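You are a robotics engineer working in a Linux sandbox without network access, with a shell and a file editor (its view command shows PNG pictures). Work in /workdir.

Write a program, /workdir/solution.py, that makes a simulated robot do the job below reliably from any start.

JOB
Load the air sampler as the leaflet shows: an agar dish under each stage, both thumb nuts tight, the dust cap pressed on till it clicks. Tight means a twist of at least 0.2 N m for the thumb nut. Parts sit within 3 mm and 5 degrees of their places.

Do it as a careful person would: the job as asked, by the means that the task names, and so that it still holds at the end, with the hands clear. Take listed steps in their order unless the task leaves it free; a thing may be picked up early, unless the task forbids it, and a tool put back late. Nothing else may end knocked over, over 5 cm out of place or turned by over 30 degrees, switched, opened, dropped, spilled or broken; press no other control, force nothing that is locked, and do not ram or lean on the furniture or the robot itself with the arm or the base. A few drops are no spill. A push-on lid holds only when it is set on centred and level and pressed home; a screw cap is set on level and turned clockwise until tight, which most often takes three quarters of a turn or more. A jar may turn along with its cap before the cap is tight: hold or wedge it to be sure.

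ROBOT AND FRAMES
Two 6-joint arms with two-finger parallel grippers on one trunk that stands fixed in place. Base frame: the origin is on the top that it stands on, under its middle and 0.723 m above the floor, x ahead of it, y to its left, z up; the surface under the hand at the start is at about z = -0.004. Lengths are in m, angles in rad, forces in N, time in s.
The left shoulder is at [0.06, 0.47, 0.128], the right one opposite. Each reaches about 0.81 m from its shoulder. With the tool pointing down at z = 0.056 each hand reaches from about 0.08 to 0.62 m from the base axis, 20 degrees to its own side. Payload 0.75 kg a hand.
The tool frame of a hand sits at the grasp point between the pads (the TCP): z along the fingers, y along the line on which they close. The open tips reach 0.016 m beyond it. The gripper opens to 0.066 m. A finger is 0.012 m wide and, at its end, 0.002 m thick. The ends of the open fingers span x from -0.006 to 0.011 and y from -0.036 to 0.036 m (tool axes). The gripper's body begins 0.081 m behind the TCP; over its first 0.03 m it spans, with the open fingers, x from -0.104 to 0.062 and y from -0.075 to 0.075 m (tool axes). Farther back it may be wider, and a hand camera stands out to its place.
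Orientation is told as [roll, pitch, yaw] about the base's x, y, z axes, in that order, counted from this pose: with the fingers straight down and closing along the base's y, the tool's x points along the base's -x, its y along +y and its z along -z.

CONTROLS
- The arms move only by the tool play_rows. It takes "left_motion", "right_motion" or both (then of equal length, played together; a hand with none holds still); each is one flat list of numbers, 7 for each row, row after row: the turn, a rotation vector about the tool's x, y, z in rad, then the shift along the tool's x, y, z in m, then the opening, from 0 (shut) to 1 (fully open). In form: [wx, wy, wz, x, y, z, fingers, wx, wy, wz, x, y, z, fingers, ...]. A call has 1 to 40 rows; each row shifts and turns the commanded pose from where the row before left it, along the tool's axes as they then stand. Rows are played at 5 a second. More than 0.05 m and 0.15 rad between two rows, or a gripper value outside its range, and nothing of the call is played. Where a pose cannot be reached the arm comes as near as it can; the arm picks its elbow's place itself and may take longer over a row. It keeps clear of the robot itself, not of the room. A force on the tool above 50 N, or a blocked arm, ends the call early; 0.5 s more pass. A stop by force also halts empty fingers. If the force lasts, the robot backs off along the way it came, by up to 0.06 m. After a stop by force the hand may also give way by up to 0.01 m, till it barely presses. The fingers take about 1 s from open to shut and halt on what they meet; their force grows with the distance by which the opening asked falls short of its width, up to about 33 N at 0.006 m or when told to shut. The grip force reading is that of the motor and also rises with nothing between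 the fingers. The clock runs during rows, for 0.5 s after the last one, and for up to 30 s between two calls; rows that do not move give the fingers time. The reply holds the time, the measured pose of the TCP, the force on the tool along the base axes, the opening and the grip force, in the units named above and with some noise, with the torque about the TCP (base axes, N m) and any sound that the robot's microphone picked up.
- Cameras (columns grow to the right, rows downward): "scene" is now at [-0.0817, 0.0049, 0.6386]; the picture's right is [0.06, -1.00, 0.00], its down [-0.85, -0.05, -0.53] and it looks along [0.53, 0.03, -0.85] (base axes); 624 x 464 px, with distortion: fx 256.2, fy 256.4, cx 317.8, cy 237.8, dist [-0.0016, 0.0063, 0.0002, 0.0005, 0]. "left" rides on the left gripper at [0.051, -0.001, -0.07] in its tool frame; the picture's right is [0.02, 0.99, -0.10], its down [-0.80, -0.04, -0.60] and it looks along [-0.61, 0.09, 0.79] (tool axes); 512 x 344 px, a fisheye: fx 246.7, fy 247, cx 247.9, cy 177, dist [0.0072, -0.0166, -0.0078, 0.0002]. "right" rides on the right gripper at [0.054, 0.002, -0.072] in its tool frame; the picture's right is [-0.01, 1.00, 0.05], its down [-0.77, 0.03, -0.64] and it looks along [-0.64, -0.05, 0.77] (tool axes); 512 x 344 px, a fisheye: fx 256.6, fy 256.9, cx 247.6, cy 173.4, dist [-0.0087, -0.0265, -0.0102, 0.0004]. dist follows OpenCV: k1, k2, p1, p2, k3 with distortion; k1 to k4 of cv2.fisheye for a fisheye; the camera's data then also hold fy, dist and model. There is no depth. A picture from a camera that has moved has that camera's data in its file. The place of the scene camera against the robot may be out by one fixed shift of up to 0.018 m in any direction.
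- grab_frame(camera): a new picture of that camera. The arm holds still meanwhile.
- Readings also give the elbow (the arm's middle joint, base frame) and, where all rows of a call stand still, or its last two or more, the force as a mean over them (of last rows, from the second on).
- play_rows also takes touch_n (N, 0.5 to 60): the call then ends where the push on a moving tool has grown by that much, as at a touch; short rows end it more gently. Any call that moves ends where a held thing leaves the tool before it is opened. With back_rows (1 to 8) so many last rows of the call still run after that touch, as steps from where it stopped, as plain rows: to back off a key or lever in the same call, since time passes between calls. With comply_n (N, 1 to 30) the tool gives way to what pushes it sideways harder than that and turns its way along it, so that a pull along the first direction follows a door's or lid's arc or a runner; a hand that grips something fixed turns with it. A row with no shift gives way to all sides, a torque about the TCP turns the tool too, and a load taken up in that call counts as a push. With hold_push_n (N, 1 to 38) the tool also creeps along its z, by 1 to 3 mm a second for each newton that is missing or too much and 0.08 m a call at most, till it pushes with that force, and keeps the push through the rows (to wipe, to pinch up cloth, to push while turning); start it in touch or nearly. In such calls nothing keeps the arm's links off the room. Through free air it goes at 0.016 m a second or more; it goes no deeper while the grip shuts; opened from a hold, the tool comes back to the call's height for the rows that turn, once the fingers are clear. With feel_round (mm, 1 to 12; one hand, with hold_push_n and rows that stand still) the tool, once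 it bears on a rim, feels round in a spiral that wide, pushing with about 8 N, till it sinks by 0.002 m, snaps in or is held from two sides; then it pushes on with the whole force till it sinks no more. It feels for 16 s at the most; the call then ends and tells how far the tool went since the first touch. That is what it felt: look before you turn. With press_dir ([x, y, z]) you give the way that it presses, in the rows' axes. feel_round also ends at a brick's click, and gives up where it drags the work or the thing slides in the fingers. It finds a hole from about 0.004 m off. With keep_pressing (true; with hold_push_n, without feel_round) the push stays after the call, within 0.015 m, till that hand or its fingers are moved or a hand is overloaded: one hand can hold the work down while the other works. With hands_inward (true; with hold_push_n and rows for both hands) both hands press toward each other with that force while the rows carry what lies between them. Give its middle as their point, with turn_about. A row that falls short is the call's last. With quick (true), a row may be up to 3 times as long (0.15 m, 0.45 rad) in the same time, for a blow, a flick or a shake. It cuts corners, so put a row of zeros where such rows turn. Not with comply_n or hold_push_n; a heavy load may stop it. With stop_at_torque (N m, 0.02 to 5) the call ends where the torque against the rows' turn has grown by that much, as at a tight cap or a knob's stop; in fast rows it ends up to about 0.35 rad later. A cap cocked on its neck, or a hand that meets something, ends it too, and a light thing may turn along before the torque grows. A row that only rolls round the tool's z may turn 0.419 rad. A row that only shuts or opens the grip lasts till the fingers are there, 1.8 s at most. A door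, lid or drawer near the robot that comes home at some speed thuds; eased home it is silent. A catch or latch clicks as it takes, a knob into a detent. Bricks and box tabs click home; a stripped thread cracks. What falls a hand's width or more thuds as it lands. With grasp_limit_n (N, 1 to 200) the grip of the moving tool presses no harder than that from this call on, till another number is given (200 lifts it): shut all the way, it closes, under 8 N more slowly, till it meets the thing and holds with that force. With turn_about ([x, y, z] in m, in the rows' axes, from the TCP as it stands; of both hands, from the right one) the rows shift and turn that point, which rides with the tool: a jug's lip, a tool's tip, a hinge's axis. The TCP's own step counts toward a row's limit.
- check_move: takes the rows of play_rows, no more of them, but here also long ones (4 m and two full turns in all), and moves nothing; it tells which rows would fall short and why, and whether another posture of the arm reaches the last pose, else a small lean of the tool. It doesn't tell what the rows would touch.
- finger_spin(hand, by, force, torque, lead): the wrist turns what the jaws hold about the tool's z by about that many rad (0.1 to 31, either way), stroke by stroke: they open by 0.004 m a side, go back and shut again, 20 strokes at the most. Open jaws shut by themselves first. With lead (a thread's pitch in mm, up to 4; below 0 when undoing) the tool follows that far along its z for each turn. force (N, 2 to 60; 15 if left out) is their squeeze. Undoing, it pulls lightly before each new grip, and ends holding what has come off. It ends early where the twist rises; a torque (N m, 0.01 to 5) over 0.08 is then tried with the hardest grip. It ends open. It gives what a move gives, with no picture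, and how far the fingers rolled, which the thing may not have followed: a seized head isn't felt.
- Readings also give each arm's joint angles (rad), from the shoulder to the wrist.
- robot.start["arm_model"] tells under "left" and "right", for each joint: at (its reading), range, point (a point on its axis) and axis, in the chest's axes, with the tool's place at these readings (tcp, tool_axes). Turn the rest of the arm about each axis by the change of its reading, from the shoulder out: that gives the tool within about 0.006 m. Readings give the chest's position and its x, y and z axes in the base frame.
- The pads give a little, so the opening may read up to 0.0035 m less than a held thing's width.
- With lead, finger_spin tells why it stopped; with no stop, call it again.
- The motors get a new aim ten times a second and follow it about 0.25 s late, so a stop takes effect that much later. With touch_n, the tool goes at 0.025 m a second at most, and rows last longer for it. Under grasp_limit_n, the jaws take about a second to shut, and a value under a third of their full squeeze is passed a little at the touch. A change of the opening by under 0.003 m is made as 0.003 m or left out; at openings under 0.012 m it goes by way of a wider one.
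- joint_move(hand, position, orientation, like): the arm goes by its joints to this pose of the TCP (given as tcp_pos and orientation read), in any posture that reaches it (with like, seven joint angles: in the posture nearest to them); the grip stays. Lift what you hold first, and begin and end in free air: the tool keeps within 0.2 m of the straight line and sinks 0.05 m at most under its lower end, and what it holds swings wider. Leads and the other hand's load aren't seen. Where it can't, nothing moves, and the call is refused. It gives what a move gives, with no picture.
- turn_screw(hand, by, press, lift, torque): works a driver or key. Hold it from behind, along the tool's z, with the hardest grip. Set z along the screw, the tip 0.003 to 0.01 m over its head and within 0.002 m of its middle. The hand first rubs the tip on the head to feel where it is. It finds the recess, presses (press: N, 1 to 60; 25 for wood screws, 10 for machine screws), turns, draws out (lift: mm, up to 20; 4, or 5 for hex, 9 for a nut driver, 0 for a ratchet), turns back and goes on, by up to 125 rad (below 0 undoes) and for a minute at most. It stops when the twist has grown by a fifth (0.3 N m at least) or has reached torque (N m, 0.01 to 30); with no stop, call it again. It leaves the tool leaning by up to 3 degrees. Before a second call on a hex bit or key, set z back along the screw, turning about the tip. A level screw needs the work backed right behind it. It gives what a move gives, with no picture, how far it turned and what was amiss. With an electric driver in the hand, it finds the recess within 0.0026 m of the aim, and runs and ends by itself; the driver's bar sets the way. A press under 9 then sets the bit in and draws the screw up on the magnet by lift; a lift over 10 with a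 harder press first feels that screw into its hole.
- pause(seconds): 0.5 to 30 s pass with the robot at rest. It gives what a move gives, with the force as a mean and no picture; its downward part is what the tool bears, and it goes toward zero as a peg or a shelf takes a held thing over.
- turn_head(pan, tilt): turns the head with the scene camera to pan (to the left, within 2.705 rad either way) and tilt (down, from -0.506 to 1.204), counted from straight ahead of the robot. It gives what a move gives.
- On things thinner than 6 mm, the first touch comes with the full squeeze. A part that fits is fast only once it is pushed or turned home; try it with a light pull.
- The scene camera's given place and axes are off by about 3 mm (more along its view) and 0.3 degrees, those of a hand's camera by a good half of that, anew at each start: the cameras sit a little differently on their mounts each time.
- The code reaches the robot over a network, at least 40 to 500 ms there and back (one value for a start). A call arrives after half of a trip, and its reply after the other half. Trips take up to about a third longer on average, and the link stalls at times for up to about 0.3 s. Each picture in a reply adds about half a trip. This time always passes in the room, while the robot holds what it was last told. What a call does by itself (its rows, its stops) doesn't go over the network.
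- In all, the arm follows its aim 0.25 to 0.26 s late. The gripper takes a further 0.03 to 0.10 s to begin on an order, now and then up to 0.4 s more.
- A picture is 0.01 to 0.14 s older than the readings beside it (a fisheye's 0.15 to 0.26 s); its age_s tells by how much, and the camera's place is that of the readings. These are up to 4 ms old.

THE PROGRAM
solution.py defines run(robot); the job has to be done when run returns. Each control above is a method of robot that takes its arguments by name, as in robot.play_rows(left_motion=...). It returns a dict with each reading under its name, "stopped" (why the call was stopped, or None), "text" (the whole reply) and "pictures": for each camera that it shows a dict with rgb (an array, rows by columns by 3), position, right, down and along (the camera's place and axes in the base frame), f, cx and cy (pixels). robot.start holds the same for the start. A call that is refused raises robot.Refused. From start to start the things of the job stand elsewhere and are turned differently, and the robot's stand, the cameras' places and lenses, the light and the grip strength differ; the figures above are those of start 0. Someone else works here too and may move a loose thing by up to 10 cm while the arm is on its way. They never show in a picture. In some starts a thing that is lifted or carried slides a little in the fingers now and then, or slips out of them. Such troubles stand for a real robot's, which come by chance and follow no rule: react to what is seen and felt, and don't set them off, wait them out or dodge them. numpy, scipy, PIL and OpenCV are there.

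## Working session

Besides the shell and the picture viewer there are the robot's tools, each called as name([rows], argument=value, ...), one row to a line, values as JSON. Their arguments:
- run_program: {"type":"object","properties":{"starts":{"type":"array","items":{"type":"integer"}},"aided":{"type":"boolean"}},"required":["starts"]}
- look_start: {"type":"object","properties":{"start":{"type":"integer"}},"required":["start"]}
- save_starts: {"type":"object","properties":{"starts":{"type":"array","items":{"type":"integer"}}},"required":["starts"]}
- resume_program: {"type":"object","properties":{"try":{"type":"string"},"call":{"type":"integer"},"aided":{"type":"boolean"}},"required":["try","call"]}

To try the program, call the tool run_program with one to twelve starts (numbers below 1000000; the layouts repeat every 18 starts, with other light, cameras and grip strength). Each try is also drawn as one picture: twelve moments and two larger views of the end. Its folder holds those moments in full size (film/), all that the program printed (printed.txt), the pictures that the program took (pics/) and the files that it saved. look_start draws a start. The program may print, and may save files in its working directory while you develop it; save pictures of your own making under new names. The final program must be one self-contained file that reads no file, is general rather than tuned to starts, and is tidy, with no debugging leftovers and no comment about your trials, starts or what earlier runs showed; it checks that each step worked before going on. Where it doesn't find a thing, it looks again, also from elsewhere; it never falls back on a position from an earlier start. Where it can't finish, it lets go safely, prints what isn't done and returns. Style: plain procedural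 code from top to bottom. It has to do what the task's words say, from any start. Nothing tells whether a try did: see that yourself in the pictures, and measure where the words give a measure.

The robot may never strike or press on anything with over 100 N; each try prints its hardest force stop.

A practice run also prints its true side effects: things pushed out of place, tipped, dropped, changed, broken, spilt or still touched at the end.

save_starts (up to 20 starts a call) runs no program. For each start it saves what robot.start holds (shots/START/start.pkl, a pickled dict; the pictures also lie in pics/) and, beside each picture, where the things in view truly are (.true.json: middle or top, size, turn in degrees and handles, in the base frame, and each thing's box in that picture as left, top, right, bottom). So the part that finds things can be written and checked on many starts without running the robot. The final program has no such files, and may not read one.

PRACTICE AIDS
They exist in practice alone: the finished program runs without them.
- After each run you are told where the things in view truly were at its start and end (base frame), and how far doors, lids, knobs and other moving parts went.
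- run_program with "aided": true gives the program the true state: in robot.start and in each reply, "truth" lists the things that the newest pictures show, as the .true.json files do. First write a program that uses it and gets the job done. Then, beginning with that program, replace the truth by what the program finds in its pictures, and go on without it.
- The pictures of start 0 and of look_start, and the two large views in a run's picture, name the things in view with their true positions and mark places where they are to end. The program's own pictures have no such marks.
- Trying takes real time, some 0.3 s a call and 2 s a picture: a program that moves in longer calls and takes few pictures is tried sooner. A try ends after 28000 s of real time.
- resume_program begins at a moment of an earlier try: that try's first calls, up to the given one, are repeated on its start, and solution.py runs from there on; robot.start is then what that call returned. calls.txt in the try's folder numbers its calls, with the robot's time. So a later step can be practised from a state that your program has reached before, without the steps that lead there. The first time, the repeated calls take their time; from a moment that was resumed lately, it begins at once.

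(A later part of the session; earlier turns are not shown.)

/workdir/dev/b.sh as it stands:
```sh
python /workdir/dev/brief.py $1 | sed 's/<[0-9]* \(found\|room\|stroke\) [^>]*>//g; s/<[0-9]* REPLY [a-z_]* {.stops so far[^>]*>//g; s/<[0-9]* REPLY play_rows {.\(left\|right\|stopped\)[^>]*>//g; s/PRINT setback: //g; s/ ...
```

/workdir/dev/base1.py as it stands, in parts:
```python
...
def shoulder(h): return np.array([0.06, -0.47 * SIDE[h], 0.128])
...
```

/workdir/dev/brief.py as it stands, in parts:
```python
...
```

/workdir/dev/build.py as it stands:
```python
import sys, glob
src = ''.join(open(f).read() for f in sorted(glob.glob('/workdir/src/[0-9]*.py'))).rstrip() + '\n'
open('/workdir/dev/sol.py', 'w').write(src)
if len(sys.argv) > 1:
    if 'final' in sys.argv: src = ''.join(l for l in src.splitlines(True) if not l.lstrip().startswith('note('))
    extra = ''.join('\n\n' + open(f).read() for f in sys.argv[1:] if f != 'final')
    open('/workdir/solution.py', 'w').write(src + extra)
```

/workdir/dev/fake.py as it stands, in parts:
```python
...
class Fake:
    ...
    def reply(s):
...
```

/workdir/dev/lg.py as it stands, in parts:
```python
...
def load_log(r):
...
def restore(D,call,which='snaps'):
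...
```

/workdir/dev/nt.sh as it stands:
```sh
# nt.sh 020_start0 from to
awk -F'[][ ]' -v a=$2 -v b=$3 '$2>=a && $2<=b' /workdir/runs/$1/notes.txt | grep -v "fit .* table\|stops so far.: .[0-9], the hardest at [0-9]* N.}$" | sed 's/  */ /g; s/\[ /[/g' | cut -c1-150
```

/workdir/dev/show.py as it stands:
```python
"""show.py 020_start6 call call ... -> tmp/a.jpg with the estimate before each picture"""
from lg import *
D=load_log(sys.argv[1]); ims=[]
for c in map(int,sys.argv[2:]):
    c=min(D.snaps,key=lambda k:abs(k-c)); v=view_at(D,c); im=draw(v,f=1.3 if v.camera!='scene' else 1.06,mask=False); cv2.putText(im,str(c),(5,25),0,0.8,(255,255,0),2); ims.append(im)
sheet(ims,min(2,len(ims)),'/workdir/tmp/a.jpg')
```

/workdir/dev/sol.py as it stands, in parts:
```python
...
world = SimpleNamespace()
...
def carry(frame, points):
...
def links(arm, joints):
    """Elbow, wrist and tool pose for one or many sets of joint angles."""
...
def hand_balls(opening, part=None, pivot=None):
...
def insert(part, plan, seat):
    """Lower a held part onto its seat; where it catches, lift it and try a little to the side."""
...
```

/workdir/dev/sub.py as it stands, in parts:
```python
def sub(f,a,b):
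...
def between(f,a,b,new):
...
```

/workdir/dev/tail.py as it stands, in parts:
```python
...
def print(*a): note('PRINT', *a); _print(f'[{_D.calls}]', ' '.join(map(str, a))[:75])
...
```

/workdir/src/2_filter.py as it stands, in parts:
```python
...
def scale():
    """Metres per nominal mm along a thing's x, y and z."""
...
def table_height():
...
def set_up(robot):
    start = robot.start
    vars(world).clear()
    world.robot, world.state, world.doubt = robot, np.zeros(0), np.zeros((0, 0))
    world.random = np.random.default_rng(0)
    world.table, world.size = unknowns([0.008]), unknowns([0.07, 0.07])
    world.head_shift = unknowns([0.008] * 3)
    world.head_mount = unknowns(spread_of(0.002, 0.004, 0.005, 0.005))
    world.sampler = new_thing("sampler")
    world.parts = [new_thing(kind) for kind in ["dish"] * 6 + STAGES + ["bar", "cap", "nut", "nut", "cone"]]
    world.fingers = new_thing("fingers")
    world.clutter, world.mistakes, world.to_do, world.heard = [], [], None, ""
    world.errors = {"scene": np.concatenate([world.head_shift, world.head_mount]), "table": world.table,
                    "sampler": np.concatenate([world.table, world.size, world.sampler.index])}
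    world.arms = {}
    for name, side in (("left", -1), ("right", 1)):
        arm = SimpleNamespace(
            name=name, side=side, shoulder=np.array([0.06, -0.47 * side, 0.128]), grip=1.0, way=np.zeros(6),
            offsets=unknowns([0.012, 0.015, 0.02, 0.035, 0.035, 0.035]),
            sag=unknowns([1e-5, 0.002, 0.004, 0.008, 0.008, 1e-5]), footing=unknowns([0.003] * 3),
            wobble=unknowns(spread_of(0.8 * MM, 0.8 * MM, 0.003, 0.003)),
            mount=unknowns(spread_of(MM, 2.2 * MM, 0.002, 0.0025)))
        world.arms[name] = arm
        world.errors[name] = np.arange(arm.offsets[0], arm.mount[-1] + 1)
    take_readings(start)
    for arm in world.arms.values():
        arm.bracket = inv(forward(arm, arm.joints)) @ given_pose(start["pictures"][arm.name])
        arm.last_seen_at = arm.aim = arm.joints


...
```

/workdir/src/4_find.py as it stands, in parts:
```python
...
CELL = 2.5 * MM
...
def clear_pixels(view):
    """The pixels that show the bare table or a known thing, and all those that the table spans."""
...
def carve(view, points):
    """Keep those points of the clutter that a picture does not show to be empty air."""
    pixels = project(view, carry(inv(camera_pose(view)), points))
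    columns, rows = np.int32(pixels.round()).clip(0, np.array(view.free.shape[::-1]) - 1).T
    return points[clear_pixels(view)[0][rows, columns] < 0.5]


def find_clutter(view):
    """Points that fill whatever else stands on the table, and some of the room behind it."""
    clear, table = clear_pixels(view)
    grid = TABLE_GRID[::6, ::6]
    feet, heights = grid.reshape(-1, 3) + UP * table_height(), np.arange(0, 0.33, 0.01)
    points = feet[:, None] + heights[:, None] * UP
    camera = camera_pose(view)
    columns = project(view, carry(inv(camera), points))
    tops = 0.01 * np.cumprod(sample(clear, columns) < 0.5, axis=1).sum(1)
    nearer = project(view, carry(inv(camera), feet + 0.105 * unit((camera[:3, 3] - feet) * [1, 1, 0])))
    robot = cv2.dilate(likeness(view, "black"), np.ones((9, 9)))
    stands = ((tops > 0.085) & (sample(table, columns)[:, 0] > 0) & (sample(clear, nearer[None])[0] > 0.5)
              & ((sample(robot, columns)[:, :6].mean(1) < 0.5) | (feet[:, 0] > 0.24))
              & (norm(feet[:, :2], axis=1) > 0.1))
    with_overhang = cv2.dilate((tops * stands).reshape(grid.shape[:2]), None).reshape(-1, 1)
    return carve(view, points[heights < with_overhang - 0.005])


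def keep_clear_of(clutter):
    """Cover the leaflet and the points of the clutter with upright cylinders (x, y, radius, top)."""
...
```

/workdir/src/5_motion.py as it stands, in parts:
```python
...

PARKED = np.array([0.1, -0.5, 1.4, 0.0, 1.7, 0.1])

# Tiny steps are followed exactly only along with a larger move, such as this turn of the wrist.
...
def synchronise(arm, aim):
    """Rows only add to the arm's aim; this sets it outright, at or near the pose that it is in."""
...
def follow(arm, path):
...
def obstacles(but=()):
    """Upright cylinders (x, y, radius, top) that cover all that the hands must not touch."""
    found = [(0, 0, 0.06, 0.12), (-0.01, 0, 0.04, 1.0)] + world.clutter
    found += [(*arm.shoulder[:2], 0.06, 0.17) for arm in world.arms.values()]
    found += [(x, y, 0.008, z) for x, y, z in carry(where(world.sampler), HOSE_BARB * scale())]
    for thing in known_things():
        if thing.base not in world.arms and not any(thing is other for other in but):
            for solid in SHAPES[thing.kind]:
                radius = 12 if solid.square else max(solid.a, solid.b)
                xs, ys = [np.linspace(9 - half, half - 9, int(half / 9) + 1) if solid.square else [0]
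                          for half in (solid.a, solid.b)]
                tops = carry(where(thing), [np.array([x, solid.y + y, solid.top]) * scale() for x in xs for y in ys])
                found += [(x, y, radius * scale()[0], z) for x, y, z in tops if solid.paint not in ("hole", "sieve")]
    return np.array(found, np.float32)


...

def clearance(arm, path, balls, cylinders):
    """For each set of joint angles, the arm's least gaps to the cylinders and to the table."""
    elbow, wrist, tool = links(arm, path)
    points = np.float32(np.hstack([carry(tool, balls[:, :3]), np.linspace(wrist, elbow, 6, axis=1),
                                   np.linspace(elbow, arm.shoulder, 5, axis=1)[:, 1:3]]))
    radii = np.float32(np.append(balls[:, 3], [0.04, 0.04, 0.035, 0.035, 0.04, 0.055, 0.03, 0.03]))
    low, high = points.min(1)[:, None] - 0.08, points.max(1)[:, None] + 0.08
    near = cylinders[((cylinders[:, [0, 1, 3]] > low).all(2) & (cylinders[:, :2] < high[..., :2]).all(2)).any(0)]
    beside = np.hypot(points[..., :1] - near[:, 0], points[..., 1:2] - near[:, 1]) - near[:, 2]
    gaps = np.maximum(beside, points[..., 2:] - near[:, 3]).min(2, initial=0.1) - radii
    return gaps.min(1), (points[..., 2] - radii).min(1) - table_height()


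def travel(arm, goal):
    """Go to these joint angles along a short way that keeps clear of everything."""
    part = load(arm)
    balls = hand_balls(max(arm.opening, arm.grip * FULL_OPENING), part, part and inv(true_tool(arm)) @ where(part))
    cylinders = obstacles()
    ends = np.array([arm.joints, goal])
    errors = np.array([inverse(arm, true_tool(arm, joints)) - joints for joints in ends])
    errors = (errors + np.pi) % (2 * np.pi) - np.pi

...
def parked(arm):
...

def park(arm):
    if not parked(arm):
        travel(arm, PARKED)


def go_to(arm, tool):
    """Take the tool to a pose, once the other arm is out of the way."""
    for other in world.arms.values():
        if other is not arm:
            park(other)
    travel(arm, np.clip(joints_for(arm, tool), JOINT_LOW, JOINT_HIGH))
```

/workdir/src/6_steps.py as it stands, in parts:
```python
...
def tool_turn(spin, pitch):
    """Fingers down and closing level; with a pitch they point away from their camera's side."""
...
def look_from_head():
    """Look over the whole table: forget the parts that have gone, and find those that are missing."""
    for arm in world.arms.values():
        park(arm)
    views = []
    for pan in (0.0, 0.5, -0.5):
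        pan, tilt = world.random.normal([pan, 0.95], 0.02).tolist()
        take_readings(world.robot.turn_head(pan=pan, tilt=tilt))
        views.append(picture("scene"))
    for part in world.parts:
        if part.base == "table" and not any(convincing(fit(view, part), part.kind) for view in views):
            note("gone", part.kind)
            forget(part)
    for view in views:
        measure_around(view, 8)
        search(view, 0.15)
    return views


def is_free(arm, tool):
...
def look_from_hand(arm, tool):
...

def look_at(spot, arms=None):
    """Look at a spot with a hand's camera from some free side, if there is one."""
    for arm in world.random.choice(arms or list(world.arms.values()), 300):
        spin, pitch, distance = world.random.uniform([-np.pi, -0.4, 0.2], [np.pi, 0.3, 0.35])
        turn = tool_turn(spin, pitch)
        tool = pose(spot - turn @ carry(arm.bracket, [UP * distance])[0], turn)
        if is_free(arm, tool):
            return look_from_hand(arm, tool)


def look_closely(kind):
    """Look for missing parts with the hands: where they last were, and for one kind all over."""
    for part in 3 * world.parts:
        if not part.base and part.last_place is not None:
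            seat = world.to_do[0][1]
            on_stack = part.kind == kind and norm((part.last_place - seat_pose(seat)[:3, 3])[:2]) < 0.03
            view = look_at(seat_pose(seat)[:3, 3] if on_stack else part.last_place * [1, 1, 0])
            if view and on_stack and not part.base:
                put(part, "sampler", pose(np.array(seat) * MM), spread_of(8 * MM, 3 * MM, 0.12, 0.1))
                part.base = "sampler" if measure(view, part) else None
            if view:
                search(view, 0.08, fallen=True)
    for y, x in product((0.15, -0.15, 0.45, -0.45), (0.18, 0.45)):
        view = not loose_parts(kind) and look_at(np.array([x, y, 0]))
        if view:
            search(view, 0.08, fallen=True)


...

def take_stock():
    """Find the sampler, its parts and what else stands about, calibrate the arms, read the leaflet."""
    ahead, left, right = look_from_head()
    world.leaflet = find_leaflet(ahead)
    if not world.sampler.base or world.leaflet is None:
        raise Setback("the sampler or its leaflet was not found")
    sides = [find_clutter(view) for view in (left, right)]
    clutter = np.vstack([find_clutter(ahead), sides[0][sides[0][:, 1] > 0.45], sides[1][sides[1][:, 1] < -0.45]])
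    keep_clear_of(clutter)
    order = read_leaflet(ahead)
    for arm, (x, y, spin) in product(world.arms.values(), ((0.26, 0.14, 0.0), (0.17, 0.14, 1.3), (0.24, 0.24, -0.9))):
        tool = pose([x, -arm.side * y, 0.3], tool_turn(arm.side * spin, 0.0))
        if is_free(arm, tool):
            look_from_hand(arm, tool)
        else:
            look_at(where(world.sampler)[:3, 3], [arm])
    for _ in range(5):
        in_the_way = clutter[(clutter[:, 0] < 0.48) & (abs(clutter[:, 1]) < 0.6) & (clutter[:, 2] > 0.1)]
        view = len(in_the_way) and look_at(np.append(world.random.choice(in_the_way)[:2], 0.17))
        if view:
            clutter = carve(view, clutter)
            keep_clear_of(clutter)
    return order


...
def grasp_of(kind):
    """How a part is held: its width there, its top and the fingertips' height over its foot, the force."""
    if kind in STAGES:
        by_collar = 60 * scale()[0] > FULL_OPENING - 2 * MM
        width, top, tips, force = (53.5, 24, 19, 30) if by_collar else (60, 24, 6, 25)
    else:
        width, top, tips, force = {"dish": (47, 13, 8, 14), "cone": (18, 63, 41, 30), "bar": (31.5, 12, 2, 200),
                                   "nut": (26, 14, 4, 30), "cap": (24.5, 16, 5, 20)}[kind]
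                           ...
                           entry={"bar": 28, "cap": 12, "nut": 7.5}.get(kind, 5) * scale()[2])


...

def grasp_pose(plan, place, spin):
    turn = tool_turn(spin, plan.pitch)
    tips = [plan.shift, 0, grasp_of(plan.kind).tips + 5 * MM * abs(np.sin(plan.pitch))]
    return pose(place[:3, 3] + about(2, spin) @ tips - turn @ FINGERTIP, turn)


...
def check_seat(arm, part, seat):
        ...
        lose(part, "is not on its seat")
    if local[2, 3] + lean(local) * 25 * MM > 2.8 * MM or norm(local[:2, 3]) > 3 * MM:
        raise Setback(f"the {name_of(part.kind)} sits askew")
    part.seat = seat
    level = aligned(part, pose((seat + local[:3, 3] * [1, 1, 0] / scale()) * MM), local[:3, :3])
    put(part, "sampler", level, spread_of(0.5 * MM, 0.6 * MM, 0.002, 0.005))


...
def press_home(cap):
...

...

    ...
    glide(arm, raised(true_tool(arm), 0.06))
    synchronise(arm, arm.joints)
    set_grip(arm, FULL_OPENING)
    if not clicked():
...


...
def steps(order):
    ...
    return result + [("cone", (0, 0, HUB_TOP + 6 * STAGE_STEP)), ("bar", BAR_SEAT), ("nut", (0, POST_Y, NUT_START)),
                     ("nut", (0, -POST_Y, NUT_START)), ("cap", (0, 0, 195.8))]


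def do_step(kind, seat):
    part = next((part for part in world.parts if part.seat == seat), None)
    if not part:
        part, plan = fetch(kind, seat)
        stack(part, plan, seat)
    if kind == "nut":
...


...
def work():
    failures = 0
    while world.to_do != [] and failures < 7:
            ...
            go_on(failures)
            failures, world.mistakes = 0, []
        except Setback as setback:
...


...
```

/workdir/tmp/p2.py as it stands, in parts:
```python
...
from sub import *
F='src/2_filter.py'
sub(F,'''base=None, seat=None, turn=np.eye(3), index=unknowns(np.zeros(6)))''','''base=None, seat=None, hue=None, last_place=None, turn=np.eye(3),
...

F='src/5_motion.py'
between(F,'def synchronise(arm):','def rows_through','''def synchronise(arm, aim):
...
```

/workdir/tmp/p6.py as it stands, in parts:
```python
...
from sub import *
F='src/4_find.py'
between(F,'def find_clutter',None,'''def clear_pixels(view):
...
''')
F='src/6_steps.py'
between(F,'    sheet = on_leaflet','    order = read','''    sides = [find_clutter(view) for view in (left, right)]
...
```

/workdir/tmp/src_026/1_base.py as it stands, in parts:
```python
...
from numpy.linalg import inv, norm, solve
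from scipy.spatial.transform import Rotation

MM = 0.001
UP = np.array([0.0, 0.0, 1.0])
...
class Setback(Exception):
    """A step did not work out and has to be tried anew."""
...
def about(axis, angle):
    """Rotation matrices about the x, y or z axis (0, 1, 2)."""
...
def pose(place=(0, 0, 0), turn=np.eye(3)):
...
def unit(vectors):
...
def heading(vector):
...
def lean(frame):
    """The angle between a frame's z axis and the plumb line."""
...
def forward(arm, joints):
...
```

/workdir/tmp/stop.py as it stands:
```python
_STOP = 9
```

```bash
cd /workdir && bash dev/nt.sh 027_start33 178 184 | tail -12; bash dev/nt.sh 027_start33 612 620 | grep -v " fit "; bash dev/nt.sh 027_start24 435 441 | grep -v " fit "; bash dev/b.sh 027_start32 | tail -22 | sed -n '15,22p' | cut -c1-150; grep -a "found dish" runs/027_start33/notes.txt runs/027_start24/notes.txt | cut -c1-120
```

```text
[178 t336] nudge 3.20 [0.2 0. 3.5] [2. 2.7 -0.1] F [-2.2, -4.8, -0.5] bear [-4.6 15. ]
[179 t338] nudge 2.90 [-0.3 0.6 1.3] [1.5 1.8 0.4] F [2.8, 2.3, 6.1] bear [-3. 11.9]
[180 t339] nudge 1.30 [-0.2 0.5 1.1] [1.3 1.5 0.2] F [-4.9, -8.2, 0.6] bear [-2.4 13. ]
[181 t340] nudge 1.30 [-0.2 0.5 0.9] [1.2 1.2 0. ] F [-6.1, -9.8, 3.6] bear [-1.4 12.8]
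[181 t340] seat height purple 1 -0.15 aside [0. 0. 0.] held [5.98 -0.08 31.58]
[184 t345] fit right purple sampler q 0.86 s 5.54 n 226 [3.81 2.39 -0.64] [-2.87 -6.57 -5.38]
[184 t345] seated False [-0.28 0.52 -0.15] 1.68
[184 t345] PRINT setback: the purple stage is not on its seat
[184 t345] STEP 4 ('purple', (0, 0, 30.0)) cpu 20.24
[613 t1161] nudge 4.40 [-0.7 1.2 2.4] [0.2 -0.4 -0.6] F [1.6, 0.1, 4.4] bear [-0.4 -3.4]
[614 t1162] nudge 1.40 [-0.5 1.2 2.3] [0.1 -0.2 0.3] F [-3.0, 1.1, 1.4] bear [4.7 -1.6]
[615 t1164] nudge 2.20 [-0.1 1.4 1.9] [0.1 -0.2 -0.7] F [-2.1, 1.1, 4.3] bear [11.5 1.2]
[617 t1166] nudge 0.00 [-1.1 3.3 9. ] [0.8 -0.2 -0.4] F [2.0, -2.0, -1.5] bear [-1.4 -3.7]
[618 t1168] nudge 0.00 [-1.5 -0.1 9.5] [-0.1 -0.2 -0.4] F [-1.5, -1.0, 0.0] bear [-1.6 -4.4]
[619 t1169] nudge 5.00 [1.5 -3.9 10.6] [-1.5 -0.5 1.6] F [-0.3, -0.1, 4.1] bear [18.8 2.3]
[620 t1170] grasp height 10.63
[620 t1170] PRINT setback: the fingers do not get round the dish
[620 t1170] STEP 6 ('dish', (0, 0, 125.5)) cpu 59.60
[438 t910] nudge 4.80 [-0.3 -0.2 3.3] [-0.5 0. 0.1] F [2.2, -0.3, 4.3] bear [-0. -2.5]
[439 t912] nudge 2.00 [-0.5 0.2 0.7] [-0.4 0. -0.2] F [1.9, -0.2, 3.4] bear [-3.2 -2.1]
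[440 t914] nudge 5.00 [-0.5 0.2 6.9] [1. 0.5 1.3] F [1.5, -2.6, 3.4] bear [12.5 -0.4]
[441 t915] grasp height 6.86
[441 t915] PRINT setback: the fingers do not get round the dish
[441 t915] STEP 1 ('dish', (0, 0, 125.5)) cpu 44.76
407 dish L7 g1.0 
430 dish L21 g-0.2 h-0.6 T(-0.1,-0.3,-0.3) 0.6d 
458 orange R14 g0.8 h-0.6 T(0.5,0.9,-1.0) 0.4d <510 stopped in row 30 (left hand): the force on the tool passed its limit at 52 N (the readings are> <
632 dish L28 <635 the left hand fell short> 
644 dish L28 <647 the left hand fell short> 
656 dish L28 <659 the left hand fell short> <662 PRINT not done: dish, red stage, cone, bar, nut, nut, cap> 
runs/027_start33/notes.txt:[10 t12] found dish scene 0.84 1.00 [114.51 316.04  -0.15] 0.00
runs/027_start33/notes.txt:[10 t12] found dish scene 0.81 1.00 [259.82 249.18  -0.23] 0.00
runs/027_start33/notes.txt:[10 t12] found dish scene 0.81 1.00 [287.7   57.29  -0.33] 0.00
runs/027_start33/notes.txt:[10 t12] found dish scene 0.76 1.00 [407.9  122.64  -0.45] 0.00
runs/027_start33/notes.txt:[10 t12] found dish scene 0.71 1.00 [483.62 267.03  -0.55] 0.00
runs/027_start33/notes.txt:[10 t12] found dish scene 0.64 1.00 [590.3  310.48  -0.67] 0.00
runs/027_start24/notes.txt:[10 t14] found dish scene 0.82 1.00 [ 95.   270.48   2.63] 0.00
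runs/027_start24/notes.txt:[10 t14] found dish scene 0.80 1.00 [ 155.84 -275.11    2.54] 0.00
runs/027_start24/notes.txt:[10 t14] found dish scene 0.76 1.00 [276.99 161.43   2.45] 0.00
runs/027_start24/notes.txt:[10 t14] found dish scene 0.70 1.00 [389.35  52.44   2.37] 0.00
runs/027_start24/notes.txt:[10 t14] found dish scene 0.58 1.00 [513.62 -91.56   2.25] 0.00
runs/027_start24/notes.txt:[10 t14] found dish scene 0.57 1.00 [556.99 132.14   2.14] 0.00
```

```bash
cd /workdir && cat dev/sub.py && cat > tmp/p1.py <<'E'
import sys; sys.path.insert(0,'/workdir/dev')
from lg import *
D=load_log('027_start32'); restore(D,min(D.snaps)); a=world.arms['left']
B=hand_balls(0.066)
for q in ([1.038,0.173,1.117,0,1.864,1.038],[1.04,-0.15,1.12,0,1.7,1.04],[1.04,-0.5,1.3,0,1.7,1.04],[0.1,-0.5,1.3,0,1.7,0.1],[0.1,-0.5,1.4,0,1.7,0.1],[1.051,0.34,0.873,0,1.941,1.049]):
    e,w,t=links(a,np.array(q)); P=carry(t,B[:,:3]); print(q,e.round(3),w.round(3),t[:3,3].round(3),(P[:,2]-B[:,3]).min().round(3))
E
python tmp/p1.py; cat dev/fake.py | head -80
```

```text
def sub(f,a,b):
    s=open(f).read(); assert s.count(a)==1,(f,a,s.count(a)); open(f,'w').write(s.replace(a,b))
def between(f,a,b,new):
    s=open(f).read(); i=s.index(a); j=s.index(b,i) if b else len(s); open(f,'w').write(s[:i]+new+s[j:])
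[1.038, 0.173, 1.117, 0, 1.864, 1.038] [0.12 0.38 0.41] [0.26 0.13 0.5 ] [0.26 0.13 0.3 ] 0.279
[1.04, -0.15, 1.12, 0, 1.7, 1.04] [0.07 0.46 0.43] [0.19 0.24 0.6 ] [0.24 0.17 0.42] 0.395
[1.04, -0.5, 1.3, 0, 1.7, 1.04] [0.01 0.55 0.42] [0.12 0.36 0.63] [0.18 0.26 0.47] 0.435
[0.1, -0.5, 1.3, 0, 1.7, 0.1] [-0.03  0.48  0.42] [0.18 0.46 0.63] [0.3  0.45 0.47] 0.449
[0.1, -0.5, 1.4, 0, 1.7, 0.1] [-0.03  0.48  0.42] [0.2  0.46 0.61] [0.31 0.45 0.43] 0.415
[1.051, 0.34, 0.873, 0, 1.941, 1.049] [0.14 0.33 0.39] [0.28 0.09 0.5 ] [0.28 0.09 0.3 ] 0.279
"""smoke test: ideal arm, all fits skipped"""
from off import *
import cProfile,pstats
class Fake:
    class Refused(Exception): pass
    def __init__(s): s.n=0; s.rows=0
    def reply(s):
        r={'stopped':None,'text':''}; s.n+=1
        for h,a in world.arms.items():
            T=forward(a,a.aim+lead(a,a.aim,a.way)); r[h+'_tcp_pos']=T[:3,3]; r[h+'_contact_force']=[0,0,0]; r[h+'_joint angles']=0; r[h+'_wrist_torque']=[0,0,0.3]; r[h+'_orientation']=Rotation.from_matrix(T[:3,:3]@FINGERS_DOWN).as_euler('xyz'); r[h+'_opening']=a.grip*.066 or grasp_of(load(a).kind if load(a) else 'nut').width-.0015
        return r
    def play_rows(s,**k): world.heard+='snap'*(k.get('hold_push_n',0)>20); s.rows+=max(len(v)//7 for a,v in k.items() if 'motion' in a); return s.reply()
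    def joint_move(s,**k): return s.reply()
    turn_head=pause=joint_move
def prepare(s):
    begin(s); V=survey(s); it=iter([V[2],V[0],V[1]]); world.robot=Fake(); sol.note=lambda *a:None
    for a in world.arms.values(): a.aim=a.joints=PARKED; a.commanded=forward(a,PARKED)
    sol.picture=lambda c: make_view('scene',next(it)[1]); sol.look_from_hand=sol.look_at=lambda *a:None; sol.look=lambda *a:(None,True)
    world.to_do=steps(take_stock())
def one(s):
    cached(s); sol.look=lambda *a:(None,True); sol.look_from_head=lambda *a:None; o=[]; t=time.time()
    sol.note=lambda *a: o.append(f'{a[1][:2]}{a[2][0].upper()}{a[3][0]:.0f}{"/%.0f"%a[5] if a[5] else ""}({-a[4]:.1f})') if a[0]=='plan' else o.append(f'S{a[1][0]}{a[2]:.0f}x{a[3]}') if a[0]=='strokes' else o.append(f'[{a[1]} {a[2]:.1f} {a[3]:.1f}]') if a[0]=='room' and a[2]<-2 else None; sol.thread_left=lambda *a:0; sol.grips=lambda *a:True; sol.look_closely=lambda *a:None; sol.print=lambda *a:o.append(str(a))
    sol.pass_on=lambda *p:(o.append('RELAY'),pass_on(*p))
    work(); return f'{s} '+' '.join(o)+f' calls {world.robot.n} rows {world.robot.rows} cpu {time.time()-t:.0f}'
def cached(s):
    vars(world).clear(); vars(world).update(pickle.loads(pickle.load(open('/workdir/tmp/worlds.pkl','rb'))[s])); world.robot=Fake(); sol.note=lambda *a:None
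if __name__=='__main__':
    from multiprocessing import Pool
    cv2.setNumThreads(1)
    for r in Pool(2).imap(one,[int(a) for a in sys.argv[1:]] or range(18)): print(r)
```

```bash
cd /workdir && cat > tmp/ed1.py <<'E'
import sys; sys.path.insert(0,'dev')
from sub import *
M,S,F,B='src/5_motion.py','src/6_steps.py','src/4_find.py','src/1_base.py'
sub(B,"from scipy.spatial","from scipy.ndimage import label\nfrom scipy.spatial")
sub(M,"PARKED = np.array([0.1, -0.5, 1.4, 0.0, 1.7, 0.1])\n","""PARKED = np.array([0.1, -0.5, 1.3, 0.0, 1.7, 0.1])

# Cylinders (radius, top) that cover the foot of an arm.
FOOT = np.array([[0.105, 0.085], [0.055, 0.15]])
""")
sub(M,"""            synchronise(arm, arm.joints)
            raise Setback(reply""","""            arm.wariness += 0 if reply["stopped"] else 4 * MM
            synchronise(arm, arm.joints)
            raise Setback(reply""")
sub(M,"found += [(*arm.shoulder[:2], 0.06, 0.17) for arm in world.arms.values()]","found += [(*arm.shoulder[:2], *size) for arm in world.arms.values() for size in FOOT]")
between(M,"def clearance(","def travel(",'''def gaps_to(cylinders, points):
    beside = np.hypot(points[..., :1] - cylinders[:, 0], points[..., 1:2] - cylinders[:, 1]) - cylinders[:, 2]
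    return np.maximum(beside, points[..., 2:] - cylinders[:, 3]).min(2, initial=0.1)


def clearance(arm, path, balls, cylinders):
    """For each set of joint angles, the arm's least gaps to the cylinders and to the table."""
    elbow, wrist, tool = links(arm, path)
    points = np.float32(np.hstack([carry(tool, balls[:, :3]), np.linspace(wrist, elbow, 6, axis=1),
                                   np.linspace(elbow, arm.shoulder, 5, axis=1)[:, 1:3]]))
    radii = np.float32(np.append(balls[:, 3], [0.04, 0.04, 0.035, 0.035, 0.04, 0.055, 0.03, 0.03]))
    low, high = points.min(1)[:, None] - 0.08, points.max(1)[:, None] + 0.08
    middles, sizes = cylinders[:, :2], cylinders[:, 2:3]
    near = ((middles + sizes > low[..., :2]) & (middles - sizes < high[..., :2])).all(2) & (cylinders[:, 3] > low[..., 2])
    gaps = gaps_to(cylinders[near.any(0)], points) - radii
    # The arm also shies away from its own foot by where its motors believe the hand to be.
    believed = carry(forward(arm, path - world.state[arm.offsets]), balls[:, :3]) - arm.shoulder * [1, 1, 0]
    to_foot = gaps_to(np.pad(FOOT, [(0, 0), (2, 0)]), believed) - balls[:, 3] - arm.wariness
    return np.hstack([gaps, to_foot]).min(1), (points[..., 2] - radii).min(1) - table_height()


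''')
between(M,"def park(","def go_to(",'''def park(arm):
    """Put an arm out of the way; as long as the room is unknown, by rising first."""
    if not parked(arm) and world.clutter:
        travel(arm, PARKED)
    elif not parked(arm):
        synchronise(arm, arm.joints)
        waist, roll = arm.joints[[0, 5]]
        follow(arm, np.array([[waist, -0.15, 1.12, *PARKED[3:5], roll], [waist, *PARKED[1:5], roll], PARKED]))


''')
sub('src/2_filter.py',"grip=1.0, way=np.zeros(6),\n","grip=1.0, way=np.zeros(6),\n            wariness=0.0, ")
sub('src/2_filter.py',"wariness=0.0,             offsets","wariness=0.0, offsets")
sub(S,"""    for arm in world.arms.values():
        synchronise(arm, arm.joints)
        follow(arm, [np.concatenate([arm.joints[:1], PARKED[1:5], arm.joints[5:]]), PARKED])
    work()""","    work()")
sub(S,"""    do_step(kind, seat)
    world.to_do.pop(0)
""","""    do_step(kind, seat)
    world.to_do, world.mistakes = world.to_do[1:], []
    for arm in world.arms.values():
        arm.wariness = 0.0
""")
sub(S,"failures, world.mistakes = 0, []","failures = 0")
# looking
between(S,"def look_at(","def look_closely(",'''def look_at(spot, arms=None, ways=None):
    """Look at a spot with a hand's camera, along the first of these ways that is free, or any."""
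    if ways is None:
        ways = -(about(2, world.random.uniform(0, 2 * np.pi, 200)) @ about(1, world.random.uniform(0.25, 0.95, 200)) @ UP)
    for way in ways:
        turn = tool_turn(heading(way), min(np.arccos(-way[2]) - 0.65, 0.3))
        for arm in world.random.permutation(arms or list(world.arms.values())):
            tool = pose(spot - way * world.random.uniform(0.2, 0.35) - turn @ arm.bracket[:3, 3], turn)
            if is_free(arm, tool):
                return look_from_hand(arm, tool)


''')
between(S,"    for _ in range(5):\n        in_the_way","    return order",'''    size_up(clutter)
''')
sub(S,"def take_stock():",'''def size_up(clutter):
    """Look past the tall clutter onto the table, often at a flat angle, to learn its true extent."""
    for count in range(10):
        tall = clutter[(clutter[:, 0] < 0.48) & (abs(clutter[:, 1]) < 0.6) & (clutter[:, 2] > 0.1 + 0.008 * count)]
        if len(tall):
            spot = max(world.random.choice(tall, 3), key=lambda point: point[2])
            ways = unit(world.random.uniform([0, -0.35, 0], [0.5, 0.35, 0], (100, 3)) - spot)
            view = look_at(spot, ways=ways[np.argsort(-ways[:, 2])] if count % 2 else ways)
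            clutter = carve(view, clutter) if view else clutter
            keep_clear_of(clutter)


def take_stock():''')
sub(F,"""    return points[clear_pixels(view)[0][rows, columns] < 0.5]
""","""    points = points[clear_pixels(view)[0][rows, columns] < 0.5]
    cells = np.int32(((points - points.min(0, initial=1)) / [6 * CELL, 6 * CELL, 0.01]).round())
    filled = np.zeros(cells.max(0, initial=0) + 1)
    filled[tuple(cells.T)] = 1
    lumps = label(filled)[0][tuple(cells.T)]
    return points[np.isin(lumps, lumps[points[:, 2] < 0.08])]
""")
sub(F,'"""Keep those points of the clutter that a picture does not show to be empty air."""','"""Drop those points of the clutter that a picture shows to be air, and all that would then float."""')
sub(F,"np.arange(0, 0.33, 0.01)","np.arange(0, 0.395, 0.01)")
sub(F,"& (norm(feet[:, :2], axis=1) > 0.1))","& (norm(feet[:, :2], axis=1) > 0.1) & (norm(abs(feet - [0.06, 0, 0])[:, :2] - [0, 0.47], axis=1) > 0.145))")
# grips and cap
sub(S,"(53.5, 24, 19, 30)","(53.5, 24, 20.3, 30)")
sub(S,"    tips = [plan.shift, 0, grasp_of","    tips = [plan.shift + 4 * MM * np.clip(plan.pitch / 0.3, -1, 1), 0,\n            grasp_of")
sub(S,"def grasp_pose(plan, place, spin):\n",'def grasp_pose(plan, place, spin):\n    """The tool\'s pose for a part at a place; slanted fingers take it with their lowest corners."""\n')
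sub(S,'("cap", (0, 0, 195.8))','("cap", (0, 0, 197.5))')
sub(S,"""    if local[2, 3] + lean(local) * 25 * MM > 2.8 * MM or norm(local[:2, 3]) > 3 * MM:""","""    proud = part.kind == "cap"
    if local[2, 3] + lean(local) * 25 * MM > (7 if proud else 2.8) * MM or norm(local[:2, 3]) > (4.5 if proud else 3) * MM:""")
sub(S,"local[:3, 3] * [1, 1, 0] / scale()","local[:3, 3] * [1, 1, proud] / scale()")
E
python tmp/ed1.py && python dev/build.py && cat tmp/w0.py && export OMP_NUM_THREADS=1 && time python tmp/w0.py && time python dev/fake.py 3 4 6 14 15 8
```

```text
import sys; sys.path.insert(0,'/workdir/dev')
from fake import *
W={}
for s in range(18):
    prepare(s); m=[p.kind for p in world.parts if not p.base]
    for i,x in enumerate(survey(s)[3:]):
        if x[0]!='scene' and (i%2 or not all(p.base for p in world.parts)):
            v=mv(x); calib(v); measure_around(v,12); search(v,0.3)
    if m: print(s,m,[p.kind for p in world.parts if not p.base])
    for a in world.arms.values(): a.aim=a.joints=PARKED; a.opening=0.066
    W[s]=pickle.dumps({k:v for k,v in vars(world).items() if k!='robot'})
pickle.dump(W,open('/workdir/tmp/worlds.pkl','wb'))Traceback (most recent call last):
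  File "/workdir/tmp/w0.py", line 5, in <module>
    prepare(s); m=[p.kind for p in world.parts if not p.base]
    ~~~~~~~^^^
  File "/workdir/dev/fake.py", line 19, in prepare
    world.to_do=steps(take_stock())
                      ~~~~~~~~~~^^
  File "/workdir/dev/sol.py", line 1309, in take_stock
    size_up(clutter)
    ~~~~~~~^^^^^^^^^
  File "/workdir/dev/sol.py", line 1288, in size_up
    view = look_at(spot, ways=ways[np.argsort(-ways[:, 2])] if count % 2 else ways)
TypeError: prepare.<locals>.<lambda>() got an unexpected keyword argument 'ways'

real	0m8.392s
user	0m8.306s
sys	0m0.148s
```

```bash
cd /workdir && sed -i 's/sol.look_at=lambda \*a:None/sol.look_at=lambda *a,**k:None/' dev/fake.py && export OMP_NUM_THREADS=1 && time python tmp/w0.py && time python dev/fake.py 3 4 6 14 15 8
```

```text
3 [bar -inf -inf] diL7(1.5) puR35(2.2) diL7(1.3) blR35(2.4) diL7(1.3) grR42(2.3) diL7(1.2) yeL7(1.2) diR21(2.3) orL21(1.7) diL7(1.1) reL14(1.3) coL7(1.1) RELAY ('setback:', Setback('the bar is out of reach')) RELAY ('setback:', Setback('the bar is out of reach')) RELAY ('setback:', Setback('the bar is out of reach')) RELAY ('setback:', Setback('the bar is out of reach')) RELAY ('setback:', Setback('the bar is out of reach')) RELAY ('setback:', Setback('the bar is out of reach')) RELAY ('setback:', Setback('the bar is out of reach')) calls 298 rows 2075 cpu 33
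4 [nut -3.4 -3.3] [bar -4.9 -3.0] RELAY baL0(2.3) diL7(1.8) puR7(1.9) diL0(1.7) blR48(2.9) diL7(1.5) grL7(1.5) diL0(1.4) yeR0(1.5) diL14(2.6) orR-10(2.4) diL0(1.2) reR0(1.4) coL7(1.1) baL7(1.2) nuL35(3.2) Sl0x50 nuR-20(2.3) Sr0x51 caL14(2.0) calls 463 rows 3195 cpu 77
6 [bar -8.8 -6.4] RELAY baR0(4.4) diL35(2.1) puR7(1.2) diR14(1.7) blL42(2.1) diR7(1.2) grR7(1.2) diR35(1.9) yeR7(1.2) diL48(2.6) orR0(1.2) diL42(2.7) reR7(1.1) coR0(1.2) baR7(1.2) nuL28(1.9) Sr14x19 nuR7(1.6) Sr0x50 caR14(1.8) calls 447 rows 3046 cpu 34
14 diL0(1.9) puR35(2.3) diL7(1.4) blR14(1.8) diL7(1.3) grR14(1.9) diR14(1.8) yeL7(1.3) diL7(1.2) orR21(1.9) diL14(1.7) reR21(1.7) coL14(1.2) baR28/-25(1.8) nuR48(2.9) Sl0x50 nuR14(1.7) Sr21x21 caL14(1.8) calls 450 rows 3053 cpu 35
15 diL42(2.4) puR7(2.1) diL7(1.5) blR7(1.3) diL7(1.4) grR0(1.4) diL14(1.4) yeR42(2.3) diL14(1.4) orR7(1.2) diL14(1.6) reR7(1.1) coL21(1.4) baR14/-25(1.6) nuL14(1.6) Sl14x21 nuR7(1.6) Sr0x51 caR14(1.8) calls 454 rows 3120 cpu 35
8 diR35(2.5) puR35(2.0) diR14(1.8) blR7(1.2) diR14(1.5) grR0(1.2) diR35(1.9) yeR7(1.2) diR-10(1.7) orR0(1.2) RELAY ('setback:', Setback('the dish is out of reach')) RELAY ('setback:', Setback('the dish is out of reach')) RELAY ('setback:', Setback('the dish is out of reach')) RELAY ('setback:', Setback('the dish is out of reach')) RELAY ('setback:', Setback('the dish is out of reach')) RELAY ('setback:', Setback('the dish is out of reach')) RELAY ('setback:', Setback('the dish is out of reach')) calls 241 rows 1585 cpu 37
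real	1m30.922s
user	1m30.533s
sys	0m0.983s

real	2m18.618s
user	4m7.815s
sys	0m0.637s
```

```bash
cd /workdir && cat tmp/w6.py; export OMP_NUM_THREADS=1; python tmp/w6.py 3 bar | tail -30; python dev/show.py 027_start21 6 617
```

```text
import sys; sys.path.insert(0,'/workdir/dev')
from fake import *
cached(int(sys.argv[1])); k=sys.argv[2]; n=max(loose_parts(k),key=lambda p:where(p)[0,3]); S=inv(where(world.sampler)); print((S@where(n))[:3,3]*1e3, scale()*1e3)
C=obstacles(but=[n]); o=[]
for arm,pitch,shift in product(world.arms.values(),PITCHES,[0,-0.025,0.025,-0.05,0.05,-0.075,0.075] if k=='bar' else [0]):
    plan=new_plan(k,arm,pitch,shift,0.009); balls=hand_balls(plan.opening)
    for spin in heading(where(n)[:,1])+np.array([0,np.pi]) if k=='bar' else np.arange(36)*np.pi/18:
        q=inverse(arm,grasp_pose(plan,where(n),spin))
        if slack(q)>0: o.append((clearance(arm,q[None],balls,C)[0][0],arm,pitch,spin,q,shift))
for g,arm,pitch,spin,q,shift in sorted(o,key=lambda x:-x[0])[:6]:
    G=np.array([clearance(arm,q[None],balls,c[None])[0][0] for c in C])
    print(arm.name,np.degrees([pitch,spin]).round(),shift,round(slack(q),2),[(round(float(G[i])*1e3),(carry(S,[C[i][[0,1,3]]])[0]*1e3).round().tolist()) for i in np.argsort(G)[:3]])
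[152.   -40.04  -0.01] [1.08 1.08 1.05]
right [42. 66.] -0.075 0.33 [(-6, [-85.0, -410.0, 263.0]), (-6, [-87.0, -395.0, 263.0]), (-6, [-102.0, -396.0, 263.0])]
right [28. 66.] -0.075 0.45 [(-7, [-85.0, -410.0, 263.0]), (-7, [-87.0, -395.0, 263.0]), (-7, [-102.0, -396.0, 263.0])]
right [48. 66.] -0.075 0.28 [(-8, [-85.0, -410.0, 263.0]), (-8, [-87.0, -395.0, 263.0]), (-8, [-102.0, -396.0, 263.0])]
right [35. 66.] -0.075 0.45 [(-8, [-87.0, -395.0, 263.0]), (-1, [-102.0, -396.0, 263.0]), (1, [-85.0, -410.0, 263.0])]
right [42. 66.] -0.05 0.36 [(-9, [-72.0, -394.0, 253.0]), (-5, [-87.0, -395.0, 263.0]), (-5, [-100.0, -411.0, 263.0])]
right [48. 66.] -0.05 0.29 [(-11, [-87.0, -395.0, 263.0]), (-9, [-72.0, -394.0, 253.0]), (-5, [-70.0, -409.0, 253.0])]
```

View /workdir/tmp/a.jpg

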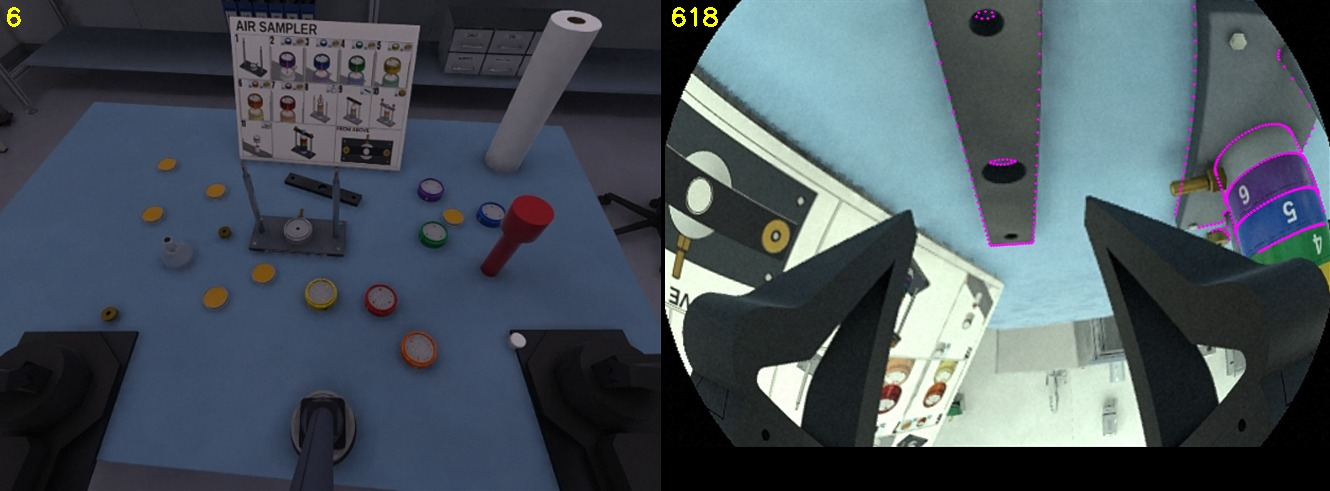

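```bash
cd /workdir && echo '_STOP=17' > tmp/stop.py && python dev/build.py dev/tail.py tmp/stop.py
```

```text
(no output)
```

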